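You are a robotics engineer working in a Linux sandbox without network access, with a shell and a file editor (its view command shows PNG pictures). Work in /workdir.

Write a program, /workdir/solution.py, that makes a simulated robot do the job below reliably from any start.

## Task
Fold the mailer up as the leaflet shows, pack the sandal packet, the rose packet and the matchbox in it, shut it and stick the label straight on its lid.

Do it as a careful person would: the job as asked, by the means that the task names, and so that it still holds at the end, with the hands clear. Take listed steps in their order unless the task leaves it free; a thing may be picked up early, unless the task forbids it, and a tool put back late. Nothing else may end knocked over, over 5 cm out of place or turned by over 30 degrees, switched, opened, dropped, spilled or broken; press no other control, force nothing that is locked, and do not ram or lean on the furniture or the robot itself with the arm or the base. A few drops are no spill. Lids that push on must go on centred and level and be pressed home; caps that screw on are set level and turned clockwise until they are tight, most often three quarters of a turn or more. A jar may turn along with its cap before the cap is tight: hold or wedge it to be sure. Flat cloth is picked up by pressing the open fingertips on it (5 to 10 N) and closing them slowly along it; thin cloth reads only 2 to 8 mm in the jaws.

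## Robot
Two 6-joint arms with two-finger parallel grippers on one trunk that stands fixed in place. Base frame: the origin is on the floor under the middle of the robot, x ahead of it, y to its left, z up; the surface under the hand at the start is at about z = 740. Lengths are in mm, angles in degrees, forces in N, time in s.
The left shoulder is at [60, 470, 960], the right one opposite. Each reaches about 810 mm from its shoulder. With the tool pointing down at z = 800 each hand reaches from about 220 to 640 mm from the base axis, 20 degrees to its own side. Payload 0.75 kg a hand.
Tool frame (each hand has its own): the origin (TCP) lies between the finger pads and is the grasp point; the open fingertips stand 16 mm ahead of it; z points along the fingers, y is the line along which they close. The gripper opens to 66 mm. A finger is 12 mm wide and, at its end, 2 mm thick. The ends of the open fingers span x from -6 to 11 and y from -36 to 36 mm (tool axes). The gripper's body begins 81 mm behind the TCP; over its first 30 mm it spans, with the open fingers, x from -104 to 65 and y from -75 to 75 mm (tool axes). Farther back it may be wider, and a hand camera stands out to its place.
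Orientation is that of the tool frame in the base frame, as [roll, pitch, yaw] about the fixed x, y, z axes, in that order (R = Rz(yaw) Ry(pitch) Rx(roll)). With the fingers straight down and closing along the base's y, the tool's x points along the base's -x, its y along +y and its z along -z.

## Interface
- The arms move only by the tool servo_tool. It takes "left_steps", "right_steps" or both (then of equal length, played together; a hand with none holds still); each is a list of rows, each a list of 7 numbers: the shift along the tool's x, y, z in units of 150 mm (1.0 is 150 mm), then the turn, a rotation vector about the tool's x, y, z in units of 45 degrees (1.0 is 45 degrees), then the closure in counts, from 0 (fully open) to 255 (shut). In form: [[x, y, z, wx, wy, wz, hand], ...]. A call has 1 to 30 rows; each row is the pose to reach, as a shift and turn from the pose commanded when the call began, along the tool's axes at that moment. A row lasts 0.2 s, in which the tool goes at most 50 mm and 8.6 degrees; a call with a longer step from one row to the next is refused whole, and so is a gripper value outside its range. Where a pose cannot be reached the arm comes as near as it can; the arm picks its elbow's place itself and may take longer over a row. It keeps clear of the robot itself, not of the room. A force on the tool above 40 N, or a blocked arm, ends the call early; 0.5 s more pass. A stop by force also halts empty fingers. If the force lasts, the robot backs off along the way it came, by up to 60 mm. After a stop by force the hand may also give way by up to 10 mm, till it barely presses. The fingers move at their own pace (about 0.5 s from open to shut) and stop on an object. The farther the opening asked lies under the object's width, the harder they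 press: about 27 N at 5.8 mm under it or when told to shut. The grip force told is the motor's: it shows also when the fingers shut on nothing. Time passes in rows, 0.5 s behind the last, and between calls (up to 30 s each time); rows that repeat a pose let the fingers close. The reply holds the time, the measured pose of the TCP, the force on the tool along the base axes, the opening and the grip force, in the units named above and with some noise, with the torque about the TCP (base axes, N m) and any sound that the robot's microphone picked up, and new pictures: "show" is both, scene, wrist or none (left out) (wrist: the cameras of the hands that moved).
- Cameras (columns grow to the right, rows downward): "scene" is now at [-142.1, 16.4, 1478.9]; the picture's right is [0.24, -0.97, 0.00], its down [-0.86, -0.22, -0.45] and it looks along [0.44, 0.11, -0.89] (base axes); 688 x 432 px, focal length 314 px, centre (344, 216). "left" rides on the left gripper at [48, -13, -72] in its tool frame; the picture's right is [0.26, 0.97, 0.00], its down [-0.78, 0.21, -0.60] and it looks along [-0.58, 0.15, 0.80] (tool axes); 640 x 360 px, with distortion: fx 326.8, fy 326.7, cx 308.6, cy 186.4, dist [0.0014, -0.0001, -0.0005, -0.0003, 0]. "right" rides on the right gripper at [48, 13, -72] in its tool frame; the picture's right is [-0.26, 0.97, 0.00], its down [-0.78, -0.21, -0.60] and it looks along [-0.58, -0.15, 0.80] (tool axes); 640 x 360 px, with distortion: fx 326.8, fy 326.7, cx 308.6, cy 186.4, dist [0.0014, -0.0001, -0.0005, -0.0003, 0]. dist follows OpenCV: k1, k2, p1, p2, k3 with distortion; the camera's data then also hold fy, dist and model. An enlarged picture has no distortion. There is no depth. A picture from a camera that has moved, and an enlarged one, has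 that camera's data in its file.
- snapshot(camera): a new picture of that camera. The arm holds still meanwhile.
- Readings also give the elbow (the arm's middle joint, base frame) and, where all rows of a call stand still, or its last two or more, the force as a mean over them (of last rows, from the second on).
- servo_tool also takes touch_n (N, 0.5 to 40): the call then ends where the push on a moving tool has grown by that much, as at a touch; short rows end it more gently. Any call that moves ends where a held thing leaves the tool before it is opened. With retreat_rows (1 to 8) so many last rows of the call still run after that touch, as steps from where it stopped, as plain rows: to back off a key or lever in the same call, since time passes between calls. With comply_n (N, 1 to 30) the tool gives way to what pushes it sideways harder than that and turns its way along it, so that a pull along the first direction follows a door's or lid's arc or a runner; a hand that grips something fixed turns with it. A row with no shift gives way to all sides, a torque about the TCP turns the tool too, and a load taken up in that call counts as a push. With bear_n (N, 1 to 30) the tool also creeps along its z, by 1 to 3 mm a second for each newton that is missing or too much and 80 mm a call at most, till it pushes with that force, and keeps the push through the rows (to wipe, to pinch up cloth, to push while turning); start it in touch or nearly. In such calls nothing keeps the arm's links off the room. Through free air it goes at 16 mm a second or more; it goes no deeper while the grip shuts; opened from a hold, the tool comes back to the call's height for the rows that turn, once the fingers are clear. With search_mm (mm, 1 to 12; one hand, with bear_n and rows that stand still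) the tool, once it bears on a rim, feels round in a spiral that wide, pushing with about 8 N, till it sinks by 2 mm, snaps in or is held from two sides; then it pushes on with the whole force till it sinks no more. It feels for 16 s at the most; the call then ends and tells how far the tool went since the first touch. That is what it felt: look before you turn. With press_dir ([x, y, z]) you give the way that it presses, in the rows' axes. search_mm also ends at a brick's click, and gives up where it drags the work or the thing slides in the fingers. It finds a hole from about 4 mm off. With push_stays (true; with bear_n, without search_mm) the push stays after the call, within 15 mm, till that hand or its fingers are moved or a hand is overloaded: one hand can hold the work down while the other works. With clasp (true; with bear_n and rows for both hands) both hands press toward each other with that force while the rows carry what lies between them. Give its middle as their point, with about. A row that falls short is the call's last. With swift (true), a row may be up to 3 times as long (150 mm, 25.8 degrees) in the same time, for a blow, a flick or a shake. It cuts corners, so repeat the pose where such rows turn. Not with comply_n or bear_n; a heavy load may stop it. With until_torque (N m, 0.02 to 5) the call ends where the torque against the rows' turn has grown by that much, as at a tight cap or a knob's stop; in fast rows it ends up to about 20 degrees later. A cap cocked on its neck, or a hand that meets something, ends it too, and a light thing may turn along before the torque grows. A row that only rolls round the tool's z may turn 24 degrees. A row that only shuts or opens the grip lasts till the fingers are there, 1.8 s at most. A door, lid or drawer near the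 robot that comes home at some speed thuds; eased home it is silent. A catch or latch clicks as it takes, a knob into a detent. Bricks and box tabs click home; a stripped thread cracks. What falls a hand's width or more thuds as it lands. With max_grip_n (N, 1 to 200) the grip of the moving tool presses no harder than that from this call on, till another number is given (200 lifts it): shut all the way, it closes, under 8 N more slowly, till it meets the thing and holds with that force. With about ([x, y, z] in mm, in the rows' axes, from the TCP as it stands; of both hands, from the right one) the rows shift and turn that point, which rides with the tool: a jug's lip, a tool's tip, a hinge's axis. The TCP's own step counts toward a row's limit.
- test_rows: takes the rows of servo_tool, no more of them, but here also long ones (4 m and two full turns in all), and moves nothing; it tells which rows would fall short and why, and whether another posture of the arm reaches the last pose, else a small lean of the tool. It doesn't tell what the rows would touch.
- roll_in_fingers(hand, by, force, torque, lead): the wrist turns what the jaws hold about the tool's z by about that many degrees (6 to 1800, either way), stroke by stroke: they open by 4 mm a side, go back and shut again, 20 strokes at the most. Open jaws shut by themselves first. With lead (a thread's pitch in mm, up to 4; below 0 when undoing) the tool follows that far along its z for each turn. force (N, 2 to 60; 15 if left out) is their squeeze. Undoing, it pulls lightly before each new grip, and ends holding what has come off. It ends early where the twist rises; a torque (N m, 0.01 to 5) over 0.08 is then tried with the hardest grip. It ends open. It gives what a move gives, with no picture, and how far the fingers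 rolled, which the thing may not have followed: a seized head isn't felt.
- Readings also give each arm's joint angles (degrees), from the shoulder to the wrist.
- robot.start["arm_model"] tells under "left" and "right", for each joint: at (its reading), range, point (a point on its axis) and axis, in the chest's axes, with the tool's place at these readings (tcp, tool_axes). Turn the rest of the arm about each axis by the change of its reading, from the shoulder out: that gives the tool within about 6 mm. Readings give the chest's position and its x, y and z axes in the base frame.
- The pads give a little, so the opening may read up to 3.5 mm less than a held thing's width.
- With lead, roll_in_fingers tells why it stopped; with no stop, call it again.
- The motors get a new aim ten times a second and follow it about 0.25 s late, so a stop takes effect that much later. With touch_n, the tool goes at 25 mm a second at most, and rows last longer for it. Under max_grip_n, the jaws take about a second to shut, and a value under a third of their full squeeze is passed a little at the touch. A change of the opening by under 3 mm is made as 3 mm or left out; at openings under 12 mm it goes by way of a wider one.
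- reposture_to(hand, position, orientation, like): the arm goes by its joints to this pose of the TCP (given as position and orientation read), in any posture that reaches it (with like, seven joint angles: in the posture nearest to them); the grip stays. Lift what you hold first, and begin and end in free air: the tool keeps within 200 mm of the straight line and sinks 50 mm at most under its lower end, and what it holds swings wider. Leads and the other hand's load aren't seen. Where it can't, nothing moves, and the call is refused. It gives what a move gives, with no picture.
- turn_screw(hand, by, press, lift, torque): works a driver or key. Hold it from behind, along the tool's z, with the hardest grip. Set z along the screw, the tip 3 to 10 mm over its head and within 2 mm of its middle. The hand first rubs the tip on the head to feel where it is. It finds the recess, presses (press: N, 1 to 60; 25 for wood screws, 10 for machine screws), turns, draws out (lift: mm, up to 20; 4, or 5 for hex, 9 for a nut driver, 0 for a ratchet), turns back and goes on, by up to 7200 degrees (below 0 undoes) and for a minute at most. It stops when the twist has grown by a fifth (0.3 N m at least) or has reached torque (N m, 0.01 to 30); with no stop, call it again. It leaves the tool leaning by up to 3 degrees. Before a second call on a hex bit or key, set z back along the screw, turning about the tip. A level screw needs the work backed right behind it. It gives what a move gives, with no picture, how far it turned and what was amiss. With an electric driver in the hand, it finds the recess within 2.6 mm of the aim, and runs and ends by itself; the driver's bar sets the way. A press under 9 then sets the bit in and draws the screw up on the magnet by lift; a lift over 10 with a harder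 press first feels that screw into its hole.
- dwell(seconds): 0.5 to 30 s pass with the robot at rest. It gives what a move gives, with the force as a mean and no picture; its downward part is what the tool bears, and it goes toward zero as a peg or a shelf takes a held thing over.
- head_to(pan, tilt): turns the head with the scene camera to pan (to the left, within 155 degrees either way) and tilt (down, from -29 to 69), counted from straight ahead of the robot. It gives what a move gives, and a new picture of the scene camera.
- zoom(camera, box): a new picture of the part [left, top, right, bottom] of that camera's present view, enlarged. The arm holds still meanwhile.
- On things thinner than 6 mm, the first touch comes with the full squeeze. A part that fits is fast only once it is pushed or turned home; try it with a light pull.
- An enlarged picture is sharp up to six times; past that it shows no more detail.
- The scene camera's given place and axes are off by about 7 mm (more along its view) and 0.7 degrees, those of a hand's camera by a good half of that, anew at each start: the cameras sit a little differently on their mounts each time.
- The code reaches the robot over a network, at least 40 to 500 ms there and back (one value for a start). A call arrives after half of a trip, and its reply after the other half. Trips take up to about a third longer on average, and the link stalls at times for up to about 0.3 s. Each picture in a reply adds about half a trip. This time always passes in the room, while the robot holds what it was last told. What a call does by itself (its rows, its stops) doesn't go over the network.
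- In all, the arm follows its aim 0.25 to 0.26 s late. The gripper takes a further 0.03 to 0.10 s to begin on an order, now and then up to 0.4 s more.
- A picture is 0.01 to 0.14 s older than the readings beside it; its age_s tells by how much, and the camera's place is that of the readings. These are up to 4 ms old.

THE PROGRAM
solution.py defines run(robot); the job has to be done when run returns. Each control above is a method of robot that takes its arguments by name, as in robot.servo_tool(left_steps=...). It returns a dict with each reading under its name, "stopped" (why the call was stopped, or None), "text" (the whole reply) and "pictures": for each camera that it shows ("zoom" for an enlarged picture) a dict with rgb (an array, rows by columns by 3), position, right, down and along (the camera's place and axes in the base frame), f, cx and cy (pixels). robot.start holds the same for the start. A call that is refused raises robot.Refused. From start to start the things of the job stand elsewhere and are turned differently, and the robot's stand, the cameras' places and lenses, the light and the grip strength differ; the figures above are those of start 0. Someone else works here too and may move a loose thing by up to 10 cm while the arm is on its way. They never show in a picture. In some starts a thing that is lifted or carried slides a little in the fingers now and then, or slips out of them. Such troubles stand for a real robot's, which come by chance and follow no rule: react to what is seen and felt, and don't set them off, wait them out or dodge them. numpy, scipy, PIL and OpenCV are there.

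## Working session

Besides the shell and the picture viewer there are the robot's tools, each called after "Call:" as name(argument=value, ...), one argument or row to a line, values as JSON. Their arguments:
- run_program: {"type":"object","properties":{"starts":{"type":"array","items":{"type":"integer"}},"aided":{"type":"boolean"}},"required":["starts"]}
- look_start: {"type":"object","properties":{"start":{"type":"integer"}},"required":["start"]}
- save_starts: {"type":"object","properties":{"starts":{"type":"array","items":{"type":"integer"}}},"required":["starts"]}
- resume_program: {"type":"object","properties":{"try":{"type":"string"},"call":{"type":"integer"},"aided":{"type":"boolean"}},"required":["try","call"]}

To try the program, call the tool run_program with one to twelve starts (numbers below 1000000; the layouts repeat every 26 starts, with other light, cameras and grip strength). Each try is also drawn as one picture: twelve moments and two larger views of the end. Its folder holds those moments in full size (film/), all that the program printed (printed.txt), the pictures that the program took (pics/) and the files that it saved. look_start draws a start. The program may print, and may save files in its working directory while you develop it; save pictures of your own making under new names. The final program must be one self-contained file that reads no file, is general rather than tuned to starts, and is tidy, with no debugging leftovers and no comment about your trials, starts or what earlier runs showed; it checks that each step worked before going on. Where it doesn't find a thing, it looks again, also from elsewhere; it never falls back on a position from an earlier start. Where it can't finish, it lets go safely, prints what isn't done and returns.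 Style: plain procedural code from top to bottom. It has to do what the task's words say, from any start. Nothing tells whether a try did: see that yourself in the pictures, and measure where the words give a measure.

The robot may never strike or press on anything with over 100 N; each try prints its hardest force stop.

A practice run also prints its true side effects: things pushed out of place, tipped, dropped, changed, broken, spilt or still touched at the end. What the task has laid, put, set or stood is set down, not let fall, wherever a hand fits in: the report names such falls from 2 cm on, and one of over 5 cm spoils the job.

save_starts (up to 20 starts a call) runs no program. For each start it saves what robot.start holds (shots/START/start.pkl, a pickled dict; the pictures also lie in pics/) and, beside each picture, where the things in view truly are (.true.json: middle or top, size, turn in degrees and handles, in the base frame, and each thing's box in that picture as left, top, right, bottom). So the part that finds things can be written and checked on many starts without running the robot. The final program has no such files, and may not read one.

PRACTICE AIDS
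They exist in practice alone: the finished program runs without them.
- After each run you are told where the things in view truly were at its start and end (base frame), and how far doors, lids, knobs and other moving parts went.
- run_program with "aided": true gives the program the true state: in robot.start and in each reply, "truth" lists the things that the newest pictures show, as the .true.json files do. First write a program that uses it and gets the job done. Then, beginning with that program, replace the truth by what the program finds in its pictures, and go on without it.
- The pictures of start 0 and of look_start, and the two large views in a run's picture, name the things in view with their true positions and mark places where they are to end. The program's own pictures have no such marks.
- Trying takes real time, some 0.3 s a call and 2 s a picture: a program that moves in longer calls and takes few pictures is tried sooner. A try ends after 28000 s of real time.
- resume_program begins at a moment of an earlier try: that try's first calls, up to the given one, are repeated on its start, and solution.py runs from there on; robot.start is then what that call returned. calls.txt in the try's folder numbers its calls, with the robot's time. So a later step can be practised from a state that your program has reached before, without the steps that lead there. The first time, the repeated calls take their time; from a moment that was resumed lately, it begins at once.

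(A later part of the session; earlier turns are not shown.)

View /workdir/view/a.png

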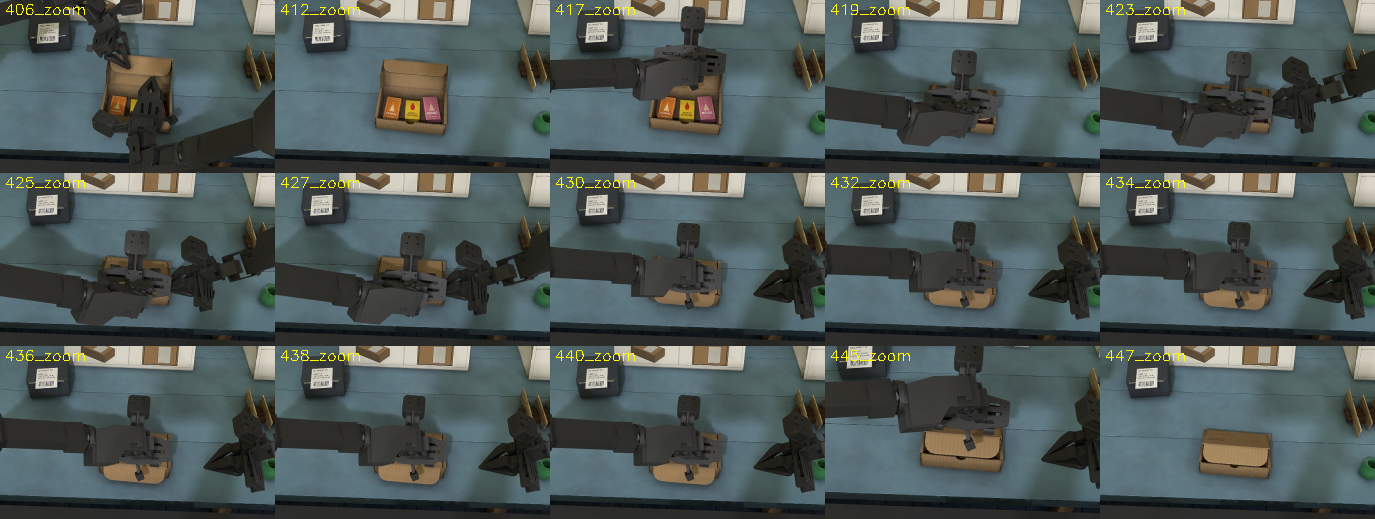

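```bash
cd /workdir && ls && wc -l src/*.py dev/*.py
```

```text
dev
pics
runs
shots
solution.py
src
start0
view
  271 src/10_base.py
   58 src/15_box.py
  268 src/20_see.py
   54 src/25_hand.py
  267 src/30_fold.py
   59 src/40_pack.py
  138 src/50_shut.py
    8 dev/build.py
   69 dev/cal0.py
   49 dev/cal1.py
   13 dev/calls.py
   22 dev/common.py
   62 dev/dry.py
   18 dev/e1.py
    7 dev/e10.py
    6 dev/e11.py
   13 dev/e12.py
   32 dev/e13.py
    8 dev/e14.py
   13 dev/e15.py
    6 dev/e16.py
   17 dev/e17.py
    9 dev/e18.py
    8 dev/e19.py
   41 dev/e2.py
    9 dev/e20.py
   11 dev/e21.py
    5 dev/e22.py
    6 dev/e23.py
   10 dev/e3.py
   12 dev/e4.py
   26 dev/e5.py
   40 dev/e6.py
   41 dev/e7.py
   17 dev/e8.py
    4 dev/e9.py
   46 dev/fingfit.py
   20 dev/geom.py
   58 dev/harness.py
   26 dev/lag.py
   14 dev/load.py
    9 dev/mk.py
   15 dev/mont.py
   10 dev/rect.py
   11 dev/tile.py
 1906 total
```

```bash
cd /workdir && cat src/10_base.py src/15_box.py src/25_hand.py
```

```text
import cv2
import numpy as np
from scipy.ndimage import map_coordinates
from scipy.optimize import least_squares
from scipy.spatial.transform import Rotation

HANDS = ("left", "right")
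SIDE = {"left": 1, "right": -1}
TABLE = 740.0
CARD = 1.5
UP = np.array([0.0, 0.0, 1.0])
OPEN, SHUT = 0, 255
TIP = np.array([2.5, 0.0, 16.0])
UPPER_ARM, UPPER_ARM_LEAN, FOREARM, HAND = 305.9, 11.31, 300.0, 199.7
JOINT_LOW = np.array([-172, -100, 6, -170, -100, -171])
JOINT_HIGH = np.array([172, 68, 174, 170, 122, 171])
TOOL_IN_ARM = np.array([[0.0, 0, 1], [0, 1, 0], [-1, 0, 0]])

STIFFNESS = np.array([1.2, 4.6, 4.0, 1.2, 2.0, 0.15])
LAG_MIDDLE = np.array([0.0, -0.45, 0.25, 0.0, -0.3, 0.0])
LAG_SWING = np.array([0.17, 0.68, 0.45, 0.25, 0.25, 0.3])

S = {}


class Failed(Exception):
    """A step of the job could not be done."""


# ---------------------------------------------------------------- geometry

def vec(*a):
    return np.array(a, float)


def unit(v):
    return np.asarray(v, float) / np.linalg.norm(v)


def sin(a):
    return np.sin(np.radians(a))


def cos(a):
    return np.cos(np.radians(a))


def tan(a):
    return np.tan(np.radians(a))


def atan2(y, x):
    return np.degrees(np.arctan2(y, x))


def wrap(a, period=360):
    return (a + period / 2) % period - period / 2


def rx(a):
    return np.array([[1, 0, 0], [0, cos(a), -sin(a)], [0, sin(a), cos(a)]])


def ry(a):
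    return np.array([[cos(a), 0, sin(a)], [0, 1, 0], [-sin(a), 0, cos(a)]])


def rz(a):
    return np.array([[cos(a), -sin(a), 0], [sin(a), cos(a), 0], [0, 0, 1]])


def turn(w):
    return cv2.Rodrigues(np.radians(np.asarray(w, float)))[0]


def turn_of(R):
    return Rotation.from_matrix(R).as_rotvec(degrees=True)


def tool_axes(along, closing):
    """Tool orientation with the fingers along one direction, closing as near as can be along another."""
    z = unit(along)
    y = unit(closing - z * np.dot(closing, z))
    return np.column_stack([np.cross(y, z), y, z])


# ---------------------------------------------------------------- arm kinematics

def shoulder(hand):
    return vec(60, 470 * SIDE[hand], 960)


def forward(hand, q):
    """TCP pose for the joints: waist, shoulder, elbow, forearm roll, wrist pitch, wrist roll."""
    waist = rz(q[0])
    fore = waist @ ry(q[1] + q[2] - 90)
    R = fore @ rx(q[3]) @ ry(q[4]) @ rx(q[5]) @ TOOL_IN_ARM
    elbow = shoulder(hand) + waist @ ry(q[1] + UPPER_ARM_LEAN) @ UP * UPPER_ARM
    return elbow + fore[:, 0] * FOREARM + R[:, 2] * HAND, R


def inverse(hand, p, R):
    """Joints for a TCP pose, with the elbow up and the wrist bent down."""
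    w = p - R[:, 2] * HAND - shoulder(hand)
    d = np.linalg.norm(w)
    at_shoulder = np.degrees(np.arccos(np.clip((UPPER_ARM**2 + d * d - FOREARM**2) / (2 * UPPER_ARM * d), -1, 1)))
    at_elbow = np.degrees(np.arccos(np.clip((UPPER_ARM**2 + FOREARM**2 - d * d) / (2 * UPPER_ARM * FOREARM), -1, 1)))
    q0 = atan2(w[1], w[0])
    q1 = atan2(np.hypot(w[0], w[1]), w[2]) - at_shoulder - UPPER_ARM_LEAN
    q2 = 180 - at_elbow + UPPER_ARM_LEAN
    M = (rz(q0) @ ry(q1 + q2 - 90)).T @ R @ TOOL_IN_ARM.T
    return vec(q0, q1, q2, atan2(M[1, 0], -M[2, 0]), atan2(np.hypot(M[1, 0], M[2, 0]), M[0, 0]), atan2(M[0, 1], M[0, 2]))


def read_pose(reply, hand):
    angles = reply[hand + "_orientation"]
    return vec(*reply[hand + "_position"]), Rotation.from_euler("xyz", angles, degrees=True).as_matrix()


def read_joints(reply, hand):
    return inverse(hand, *read_pose(reply, hand))


def pose_of(hand):
    """Where the TCP truly is."""
    return forward(hand, read_joints(S["reply"], hand) + S["offset"][hand])


def aim_of(hand):
    """Where the TCP is truly told to be."""
    return forward(hand, S["aim"][hand] + S["offset"][hand])


def joints_for(hand, p, R):
    return inverse(hand, p, R) - S["offset"][hand]


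def reachable(hand, p, R):
    q = joints_for(hand, p, R)
    bulk = p + np.array([(-82, 0, -100), (0, 55, -95), (0, -55, -95), (50, 0, -78)]) @ R.T
    off_plate = np.hypot(np.maximum(bulk[:, 0] - 190, 0), np.maximum(bulk[:, 2] - 830, 0)).min() > 36
    return bool(np.all(q > JOINT_LOW + 3) and np.all(q < JOINT_HIGH - 3) and q[2] > 22 and q[4] > 8 and off_plate)


# ---------------------------------------------------------------- moving

def begin(robot):
    S.update(robot=robot, reply=robot.start, offset={h: np.zeros(6) for h in HANDS}, grip={h: OPEN for h in HANDS},
             command={}, aim={}, push={}, heading={})
    for hand in HANDS:
        take_reading_as_aim(hand)


def take_reading_as_aim(hand):
    S["command"][hand] = S["aim"][hand] = read_joints(S["reply"], hand)
    S["push"][hand], S["heading"][hand] = np.zeros(3), np.zeros(6)


def wind_up(hand, q, push):
    """How far the soft joints must be told past their place for the fingertips to push with that force."""
    if not push.any():
        return np.zeros(6)
    tips = [p + R @ TIP for p, R in (forward(hand, q + d) for d in np.vstack([np.zeros(6), np.eye(6) * 0.01]))]
    return (np.array(tips[1:]) - tips[0]) @ push / (1000 * np.radians(0.01)) / STIFFNESS


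def led(hand, path):
    """Commands for rows: each joint is told ahead of its aim by what load, friction and weight hold it back."""
    before, heading, out = S["aim"][hand] + wind_up(hand, S["aim"][hand], S["push"][hand]), S["heading"][hand], []
    for q, grip, push in path:
        loaded = q + wind_up(hand, q, push)
        heading = np.clip(heading + (loaded - before) / 0.12, -1, 1)
        out.append(dict(command=loaded + LAG_MIDDLE + LAG_SWING * heading, grip=grip, aim=q, push=push, heading=heading))
        before = loaded
    return out


def paced(rows):
    """The hands' rows at equal length, with rows put in wherever a step is longer than the robot takes."""
    out, before = {hand: [] for hand in rows}, {hand: S["command"][hand] for hand in rows}
    for k in range(max(len(path) for path in rows.values())):
        now = {hand: path[min(k, len(path) - 1)] for hand, path in rows.items()}
        ends = [(forward(hand, before[hand]), forward(hand, now[hand]["command"])) for hand in rows]
        parts = 1 + int(max(max(np.linalg.norm(b[0] - a[0]) / 46, np.linalg.norm(turn_of(a[1].T @ b[1])) / 8) for a, b in ends))
        for hand, row in now.items():
            out[hand] += [dict(row, command=q) for q in np.linspace(before[hand], row["command"], parts + 1)[1:]]
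            before[hand] = row["command"]
    return out


def play(rows, show="none", **options):
    """Run rows of (joint aims, closure, push) for one hand or both. Returns why the robot stopped, or None."""
    rows = paced({hand: led(hand, path) for hand, path in rows.items()})
    count = max(len(r) for r in rows.values())
    for first in range(0, count, 30):
        steps, last = {}, {}
        for hand, path in rows.items():
            p0, R0 = forward(hand, S["command"][hand])
            steps[hand + "_steps"] = []
            for last[hand] in path[first:first + 30]:
                p, R = forward(hand, last[hand]["command"])
                row = [*(R0.T @ (p - p0) / 150), *(turn_of(R0.T @ R) / 45), last[hand]["grip"]]
                steps[hand + "_steps"].append([float(x) for x in row])
        reply = S["robot"].servo_tool(show=show if first + 30 >= count else "none", **steps, **options)
        S["reply"] = reply
        why = reply["stopped"] or next((v for k, v in reply.items() if "out of reach" in k), None)
        for hand in rows:
            for name, value in last[hand].items():
                S[name][hand] = value
            if why:
                take_reading_as_aim(hand)
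        if why:
            if reply["stopped"]:
                for hand in set(HANDS) - set(rows):
                    S["command"][hand] = read_joints(reply, hand)
                    if S["push"][hand].any():
                        play({hand: [(S["aim"][hand], S["grip"][hand], S["push"][hand] * share) for share in (0.5, 1, 1)]})
            return why
    return None


def rows_through(hand, poses, step=20.0, grip=None, rest=0):
    """Rows that take the TCP along straight lines through true poses: (position, axes) or (position, axes, push)."""
    grip = S["grip"][hand] if grip is None else grip
    (p0, R0), f0 = aim_of(hand), S["push"][hand]
    rows = []
    for p, R, *push in poses:
        w, f = turn_of(R0.T @ R), push[0] if push else np.zeros(3)
        n = int(max(np.linalg.norm(p - p0) / step, np.linalg.norm(w) / min(5.5, step * 0.7),
                    np.linalg.norm(f - f0) / 4, 0.5) + 0.999)
        for t in np.arange(1, n + 1) / n:
            rows.append((joints_for(hand, p0 + (p - p0) * t, R0 @ turn(w * t)), grip, f0 + (f - f0) * t))
        p0, R0, f0 = p, R, f
    return rows + rows[-1:] * rest


def rows_swing(hand, p, R, grip=None, rest=0):
    """Rows that take the arm to a true pose by its joints, easing in and out."""
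    grip = S["grip"][hand] if grip is None else grip
    q0, q1 = S["aim"][hand], joints_for(hand, p, R)
    poses = [forward(hand, q0 + (q1 - q0) * t) for t in np.linspace(0, 1, 11)]
    rate = max(max(np.linalg.norm(b[0] - a[0]) / 42, np.linalg.norm(turn_of(a[1].T @ b[1])) / 7.2)
               for a, b in zip(poses, poses[1:]))
    speeds = np.r_[0.5, np.ones(int(rate * 10)), 0.5, 0.2]
    rows = [(q0 + (q1 - q0) * t, grip, np.zeros(3)) for t in np.cumsum(speeds) / speeds.sum()]
    return rows + rows[-1:] * rest


def parked(hand):
    return vec(290, 410 * SIDE[hand], 1040), tool_axes(-UP, vec(0, 1, 0))


# ---------------------------------------------------------------- cameras

def camera_of(picture):
    axes = np.column_stack([picture["right"], picture["down"], picture["along"]])
    return dict(picture, p=vec(*picture["position"]), R=Rotation.from_matrix(axes).as_matrix())


def project(cam, points):
    d = (points - cam["p"]) @ cam["R"]
    x, y = d[..., 0] / d[..., 2], d[..., 1] / d[..., 2]
    if cam.get("dist") is not None:
        k, r = cam["dist"], x * x + y * y
        s = 1 + k[0] * r + k[1] * r * r
        x, y = (x * s + 2 * k[2] * x * y + k[3] * (r + 2 * x * x), y * s + k[2] * (r + 2 * y * y) + 2 * k[3] * x * y)
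    return np.stack([cam["cx"] - 0.5 + cam["f"] * x, cam["cy"] - 0.5 + cam.get("fy", cam["f"]) * y], -1)


def nudged(cam, x):
    return dict(cam, p=cam["p"] + x[:3], R=turn(x[3:]) @ cam["R"])


# ---------------------------------------------------------------- the mailer's shape
# Its own axes: x to its right, y from the front wall towards the lid, z up; the origin is its floor's middle.
# Each panel has a parent, a point on its crease, the way it sticks out from there, and its outline, all in the flat blank.

def mirrored(half):
    return half + [(-x, y) for x, y in half[::-1]]


def list_panels():
    notch = [(-9, -92), (-4, -88.5), (4, -88.5), (9, -92)]
    panels = {
        "floor": (None, (0, 0), (0, 1), mirrored([(85.7, -51), (85.7, 51)])),
        "front": ("floor", (0, -51), (0, -1), mirrored([(11.2, -99), (83.3, -99), (83.3, -51)]) + notch),
        "back": ("floor", (0, 51), (0, 1), mirrored([(83.3, 51), (83.3, 99)])),
        "lid": ("back", (0, 99), (0, 1), mirrored([(78, 99), (78, 198)])),
        "tuck": ("lid", (0, 198), (0, 1), mirrored([(73, 198), (73, 223), (71.6, 232.4), (65.3, 239.3), (55, 241.3)]))}
    ear = [(83.3, 52.5), (127, 53.3), (130.3, 57), (130.3, 82), (105.5, 96), (83.3, 97.5)]
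    inner = [(138.7, -49.4), (184.9, -46.3), (184.9, -9.5), (187.8, -9), (187.8, 9), (184.9, 9.5), (184.9, 46.3), (138.7, 49.4)]
    wing = [(78, 99), (80.3, 98.9), (90.7, 102.9), (100.8, 112.3), (109.5, 125.6), (117.5, 143), (117.5, 180.5), (78, 194)]
    for hand, s in SIDE.items():
        for name, parent, crease, outline in (
                ("front ear", "front", 83.3, [(x, -y) for x, y in ear[::-1]]), ("back ear", "back", 83.3, ear),
                ("outer", "floor", 85.7, [(85.7, -52), (133.8, -52), (133.8, 52), (85.7, 52)]),
                ("top", hand + " outer", 133.8, [(133.8, -49.4), (138.7, -49.4), (138.7, 49.4), (133.8, 49.4)]),
                ("inner", hand + " top", 138.7, inner), ("wing", "lid", 78, wing)):
            panels[hand + " " + name] = (parent, (-s * crease, 0), (-s, 0), [(-s * x, y) for x, y in outline[::-s]])
    return panels


PANELS = list_panels()


def folded(name, angles, points):
    """Where points of a panel, given in the flat blank, lie in the mailer's axes with the creases at these angles."""
    points = np.asarray(points, float)
    while name != "floor":
        parent, crease, out, _ = PANELS[name]
        pivot = vec(*crease, CARD / 2)
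        points = (points - pivot) @ turn(np.cross(vec(*out, 0), UP) * angles.get(name, 0.0)).T + pivot
        name = parent
    return points


def place(pose, points):
    """Points in the axes of a thing at pose (x, y, yaw), in the base frame; z counts from the table."""
    return np.asarray(points, float) @ rz(pose[2]).T + vec(pose[0], pose[1], TABLE)


def at(*point):
    """A point in the mailer's axes, in the base frame."""
    return place(S["box"], point)


def way(*direction):
    """A direction in the mailer's axes, in the base frame."""
    return rz(S["box"][2]) @ vec(*direction)


# ---------------------------------------------------------------- hand poses

def counts(opening):
    return int(round(np.clip(255 * (1 - opening / 66), 0, 255)))


def opening_of(hand):
    return S["reply"][hand + "_opening"]


def leaning(towards, closing, mount):
    """Tool axes from directions in the mailer's axes: where the wrist lies from the fingertips, the line along
    which the fingers close, and the side on which the bulky camera mount is to stand."""
    R = tool_axes(-way(*towards), way(*closing))
    return R if R[:, 0] @ way(*mount) < 0 else R @ rz(180)


def tip_at(point, R, side=0, opening=0.0):
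    """TCP pose that puts a fingertip (that on the side of a direction, or the middle of both) at a point."""
    finger = np.sign(R[:, 1] @ side) if np.ndim(side) else 0
    return point - R @ (TIP + vec(0, finger * opening / 2, 0)), R


def tip_of(hand, side=0):
    p, R = pose_of(hand)
    return p - tip_at(np.zeros(3), R, side, opening_of(hand))[0]


def corner_drop(R):
    """How far a fingertip's lower corner lies under the middle of its end."""
    return 5 * abs(R[2, 0])


def move(hand, poses, step=20.0, opening=None, rest=0, **options):
    grip = None if opening is None else counts(opening)
    return play({hand: rows_through(hand, poses, step, grip, rest)}, **options)


def swing(hand, pose, opening=None, **options):
    return play({hand: rows_swing(hand, *pose, None if opening is None else counts(opening))}, **options)


def shifted(pose, by):
    return pose[0] + by, pose[1]


def wait(seconds):
    S["reply"] = S["robot"].dwell(seconds=seconds)


def park(*hands):
    play({hand: rows_swing(hand, *parked(hand)) for hand in hands})
```

```bash
cd /workdir && cat src/50_shut.py dev/e23.py dev/common.py dev/harness.py dev/build.py
```

```text
# ---------------------------------------------------------------- the lid

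HELD_LID = -7


def on_lid(x, along, lid=HELD_LID):
    """A point in the lid's plane, so far from its hinge, in the mailer's axes."""
    return folded("lid", {**S["angles"], "lid": lid}, (x, 99 + along, CARD / 2))


def lid_push(force):
    return way(*unit(on_lid(0, 0) - on_lid(0, 50))) * force


def hold_lid(hand):
    """Pinch the upright lid from above and press the tray to the table by it."""
    s = -SIDE[hand]
    R = leaning((0.65 * s, 0, 1), (0, 1, 0), (s, 0, 0))
    pose = tip_at(at(*on_lid(20 * s, 84, -3)), R)
    swing(hand, shifted(pose, -R[:, 2] * 90), 34, max_grip_n=200)
    move(hand, [pose], step=12, rest=2)
    move(hand, [pose], opening=0, rest=3)
    pose = tip_at(at(*on_lid(20 * s, 84)), turn(way(1, 0, 0) * HELD_LID) @ R)
    move(hand, [pose, (*pose, lid_push(10))], step=4, rest=1)
    note(state(hand))


def withdraw(hand, opening, distance):
    """Ease off, open, and draw the fingers straight back."""
    pose = aim_of(hand)
    move(hand, [pose], step=4)
    move(hand, [pose], opening=opening, rest=2, max_grip_n=200)
    move(hand, [shifted(pose, -pose[1][:, 2] * distance)], step=15)


def crease_wing(hand, last=152):
    """Sweep a wing of the held lid in with the closed fingertips, far past square."""
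    s = -SIDE[hand]

    def pose(wing, off=0.0, up=0.0):
        spot = folded(hand + " wing", {**S["angles"], "lid": HELD_LID, hand + " wing": wing}, (s * 106, 171, -4 - off))
        R = leaning((s * 0.5, -0.4 * np.clip((wing - 60) / 80, 0, 1), 1), (0, 1, 0), (-s, 0, 0))
        return tip_at(at(*spot) + UP * up, R)

    swing(hand, shifted(pose(0, 22), way(s * 50, 0, 30)), 0, max_grip_n=200)
    move(hand, [pose(0, 22), pose(0, 5)], step=10)
    for part in (np.linspace(0, 75, 6), np.linspace(90, last, 5)):
        move(hand, [(*pose(w), way(-s * sin(w), -cos(w), 0) * 1.4) for w in part], step=6, rest=1)
        note(state(hand)); close('wing', zs=(0, 200))
    wait(8)
    move(hand, [pose(w) for w in (130, 110, 90)] + [pose(75, 10), pose(75, 60, 30)], step=12)


def turn_tuck():
    """Take the tuck flap by its faces and turn it forward about its crease, leaning on the lid meanwhile."""
    def pose(tuck, lid):
        a, b = folded("tuck", {**S["angles"], "lid": lid, "tuck": tuck}, [(30, 212, CARD / 2), (30, 222, CARD / 2)])
        return tip_at(at(*a), leaning(b - a, np.cross(b - a, (1, 0, 0)), (-1, 0, 0)))

    start = pose(0, S["angles"]["lid"])
    swing("right", shifted(start, UP * 50), 36, max_grip_n=200)
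    move("right", [start], step=10, rest=2)
    move("right", [start], opening=0, rest=3)
    move("right", [(*start, -UP * 7)], step=4)
    note(state("right")); close('tuck', zs=(0, 200))
    for part in (np.linspace(10, 60, 6), np.linspace(70, 103, 4)):
        move("right", [(*pose(tuck, max(-15, -3 - tuck / 4)), way(0, -0.1, -1) * 7) for tuck in part], step=8, rest=1)
        note(state("right")); close('tuck', zs=(0, 200))


def roll_tuck(lid=-15):
    """Take the tuck flap over with the left hand: one finger behind the lid, the other rolling the flap down."""
    R, front = turn(way(1, 0, 0) * lid) @ leaning((-0.75, 0, 1), (0, 1, 0), (1, 0, 0)), way(0, -1, 0)

    def row(tuck, off=0.0):
        creases = {**S["angles"], "lid": lid, "tuck": tuck}
        spot = folded("tuck", creases, (-25, 231, -off - 3 * sin(tuck)))
        opening = 33 * sin(tuck) + np.interp(tuck, (100, 125), (8, 3))
        return joints_for("left", *tip_at(at(*spot), R, front, opening)), counts(opening), -UP * (0 if off else 1.5)

    start = forward("left", row(100, 12)[0] + S["offset"]["left"])
    swing("left", shifted(start, way(-40, 0, 50)), 41, max_grip_n=200)
    move("left", [start], step=12)
    play({"left": [row(100, off) for off in (8, 4, 1, 0, 0)]})
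    note(state("left")); close('tuck', zs=(0, 200))
    withdraw("right", 14, 55)
    note(state("left")); close('tuck', zs=(0, 200))
    play({"left": [row(t) for t in np.linspace(104, 143, 11)] + [row(143)] * 2})
    note(state("left")); close('tuck', zs=(0, 200))
    move("right", [shifted(aim_of("right"), way(120, 0, 70))], step=30)
    wait(5)
    play({"left": [row(t, 1) for t in np.linspace(135, 80, 8)]})
    move("left", [shifted(aim_of("left"), way(-30, 10, 50))], step=12)


def lower_lid():
    """Draw the lid over by its top edge with the flanks of the left fingers, which presses the tray to the table
    meanwhile, steer the tuck flap in with the right fingertips, and press the lid home."""
    def pose(lid, lift=0.0):
        R = leaning((0, -tan(np.interp(lid, (66, 88), (50, 25))), 1), (1, 0, 0), (0, 1, 0))
        spot, touch = ((0, 199, -0.5), vec(13, 0, -4)) if lid <= 63 else ((0, 183, 0), vec(7.6, 0, 16))
        return at(*folded("lid", {**S["angles"], "lid": lid}, spot)) + UP * lift - R @ touch, R

    def guide(lid, tuck, off=0.0):
        spot = folded("tuck", {**S["angles"], "lid": lid, "tuck": tuck}, (60, 198 + np.interp(lid, (52, 70), (27, 18)), -6 - off))
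        return tip_at(at(*spot), leaning((1.3, 0, 1), (0, 1, 0), UP))

    def row(hand, pose, push):
        return joints_for(hand, *pose), S["grip"][hand], push

    start = S["angles"]["lid"]
    swing("left", pose(start, 70), 56, max_grip_n=200)
    move("left", [pose(start, 10)], step=10, rest=1)
    move("left", [pose(start), (*pose(start), -UP * 4)], step=3, rest=1)
    note(state("left")); close('lid', zs=(0, 200))
    move("left", [(*pose(lid), -UP * np.interp(lid, (15, 52), (4, 3))) for lid in np.linspace(start, 52, 10)], step=5, rest=1)
    note(state("left")); close('lid', zs=(0, 200))
    swing("right", shifted(guide(52, 80, 12), way(70, -20, 10)), 0)
    move("right", [guide(52, 80, 12)], step=12)
    move("right", [(*guide(52, tuck), way(0, 1, 0) * (tuck - 80) / 35) for tuck in np.linspace(80, 110, 4)], step=4, rest=1)
    note(state("right")); close('tuck in', zs=(0, 200))
    for a, b in ((52, 62), (64, 71)):
        lids = [*np.linspace(a, b, 7), b]
        play({"left": [row("left", pose(lid), -UP * 3) for lid in lids],
              "right": [row("right", guide(lid, 110), way(0, 0.8, 0)) for lid in lids]})
        note(state("left")); note(state("right")); close('lid', zs=(0, 200))
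    move("right", [guide(71, 110, 12), shifted(guide(71, 110, 20), way(90, 0, 40))], step=12)
    move("left", [(*pose(lid), -UP * 2) for lid in np.linspace(71, 85, 5)], step=5, rest=1)
    note(state("left")); close('lid', zs=(0, 200))
    for force in (2, 6, 10, 15, 20):
        move("left", [(*pose(90), -UP * force)], step=3, rest=1)
        note(state("left")); close('lid', zs=(0, 200))
        if clicked():
            break
    wait(5)
    let_go("left")
def experiment():
    S['watch']=['lid','left wing','right wing']
    roll_tuck(); park(*HANDS); S['angles'].update(lid=-1,tuck=85); close('creased',zs=(0,200)); follow_truth(); checkpoint('creased')
    S['watch']=[]
    if abs(S['box'][1]+28)>40: return
    lower_lid(); close('shut'); park(*HANDS); close('shut',zs=(0,200)); follow_truth(); checkpoint('shut')
LONG={'front':'front wall','back':'back wall','tuck':'tuck flap','lid':'lid',**{h+' '+a:h+' '+b for h in HANDS for a,b in (('front ear','front ear'),('back ear','back ear'),('outer','outer wall'),('top','wall top'),('inner','inner wall'),('wing','lid wing'))}}
def ang(name):
    t=truth().get('mailer '+LONG[name]); return t['now'] if t else np.nan
def close(tag,xs=(-190,190),ys=(-110,150),zs=(0,120)):
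    c=zoom_on([at(x,y,z) for x in xs for y in ys for z in zs]); note(tag,angles()); return c
def true_box():
    T=truth(); m=T['mailer']; x0=vec(m['centre'][0],m['centre'][1],m['yaw']); P=[(vec(0,0,0),vec(*m['centre']))]; A=[]
    for n,loc,ax in (('front wall',(0,-50.9,0),(-1,0,0)),('back wall',(0,50.9,0),(1,0,0)),('left outer wall',(-85.7,0,0),(0,1,0)),('right outer wall',(85.7,0,0),(0,-1,0))):
        t=T.get('mailer '+n)
        if t: P.append((vec(*loc),vec(*t['pivot']))); A.append((vec(*ax),vec(*t['axis'])))
    return least_squares(lambda x:np.concatenate([(place(x,a)-b)[:2] for a,b in P]+[(rz(x[2])@a-b)[:2]*100 for a,b in A]+[[x[2]-x0[2]]]),x0).x
def follow_truth():
    if 'mailer' not in truth(): note('no truth'); return
    S.setdefault('bias',S['box']-true_box()); S['box']=true_box()+S['bias']
    S.setdefault('angles',{}).update({n:ang(n) for n in LONG if ang(n)==ang(n)})
def mf(p): return rz(S['box'][2]).T@(p-at(0,0,0))
def true_good(n):
    t=truth().get(n); 
    if not t: return None
    return vec(t['centre'][0],t['centre'][1],t['yaw'])+vec(*S['bias'][:2],0)
def goods_in_box():
    T=truth(); return {n[:4]:(mf(vec(*T[n]['centre']))+rz(S['box'][2]).T@vec(*S['bias'][:2],0)).round().tolist()+[round(wrap(T[n]['yaw']-S['box'][2],180)),T[n]['tilt']] for n in GOODS if n in T}


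# ================= dev harness
import pickle, os, copy, time, traceback
np.set_printoptions(precision=1, suppress=True, linewidth=200)
LOG = []
def note(*a):
    with open('notes.txt', 'a') as f:
        print('[%d]' % S.get('calls', 0), *[round(float(x), 2) if isinstance(x, (float, np.floating)) else x for x in a], file=f)
SHORT = {'front wall':'F','back wall':'B','left front ear':'eLF','right front ear':'eRF','left back ear':'eLB','right back ear':'eRB','left outer wall':'oL','right outer wall':'oR','left wall top':'tL','right wall top':'tR','left inner wall':'iL','right inner wall':'iR','lid':'lid','tuck flap':'tuck','left lid wing':'wL','right lid wing':'wR'}
def truth(r=None):
    r = r or S.get('last') or S['reply']
    return {t['name']: t for t in r.get('truth', [])}
def angles(r=None):
    T = truth(r); m = T.get('mailer')
    return (('%s y%d t%d ' % ([int(x) for x in m['centre']], m['yaw'], m['tilt'])) if m else '') + ' '.join('%s=%d' % (v, round(T['mailer ' + k]['now'])) for k, v in SHORT.items() if 'mailer ' + k in T)
class Spy:
    def __init__(s, robot): s.r = robot; s.start = robot.start; s.Refused = robot.Refused
    def __getattr__(s, name):
        f = getattr(s.r, name)
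        def g(**k):
            try: r = f(**k)
            finally: S['calls'] = S.get('calls', 0) + 1
            S['last'] = r
            LOG.append(dict(n=S['calls'], name=name, args=k, stage=S.get('stage'), reply={a: b for a, b in r.items() if a != 'pictures'}, command=copy.deepcopy(S.get('command')), aim=copy.deepcopy(S.get('aim')), **{a: copy.deepcopy(S.get(a)) for a in ('push','grip','heading','box')}))
            if name == 'servo_tool':
                why = r['stopped'] or next((v for a, v in r.items() if 'out of reach' in a), None)
                if why and 'touch' not in why[:90]: note('  !!', why[:200])
                for a in r:
                    if 'sound' in a or 'heard' in a: note('  sound', a, r[a])
            return r
        return g
def checkpoint(name):
    S['stage'] = name
    note('== checkpoint', name, angles())
    pickle.dump({k: v for k, v in S.items() if k not in ('robot', 'last')}, open('ck_%d.pkl' % S['calls'], 'wb'))
def state(hand, pt=None):
    p, R = pose_of(hand); a, _ = aim_of(hand)
    tip = p + R @ (TIP if pt is None else pt); b = S['box']
    return '%s tip %s lag %s F %s o%.1f' % (hand[0], rz(b[2]).T @ (tip - place(b, (0, 0, 0))), rz(b[2]).T @ (a - p), rz(b[2]).T @ vec(*S['reply'][hand + '_wrist_force']), S['reply'][hand + '_opening'])
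def shot(tag='', wide=1.0):
    c = zoom_on(place(S['box'], [(x * wide, y * wide, z) for x in (-150, 150) for y in (-100, 130) for z in (0, 110)]))
    note('shot', tag, angles())
    return c
def run(robot):
    spy = Spy(robot)
    try:
        if RESUME:
            S.update(pickle.load(open(RESUME, 'rb'))); S['robot'] = spy; S['reply'] = robot.start if 'left_position' in robot.start else S['reply']
        else:
            begin(spy); S['calls'] = 0
        experiment()
    except Failed as e:
        note('FAILED', e); print('FAILED', e)
    except Exception:
        note(traceback.format_exc()); print(traceback.format_exc()[-600:])
    finally:
        pickle.dump(dict(log=LOG, S={k: v for k, v in S.items() if k not in ('robot', 'last')}), open('log.pkl', 'wb'))
import sys,glob,os
# build.py exp.py [run call]
src=''.join(open(f).read() for f in sorted(glob.glob('/workdir/src/*.py')))
res=None
if len(sys.argv)>2:
    res=f'/workdir/runs/{sys.argv[2]}/ck_{sys.argv[3]}.pkl'; assert os.path.exists(res),res
open('/workdir/solution.py','w').write(src+open('/workdir/dev/harness.py').read()+open('/workdir/dev/common.py').read()+f'\nRESUME={res!r}\n'+open(sys.argv[1]).read())
compile(open('/workdir/solution.py').read(),'s','exec')
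```

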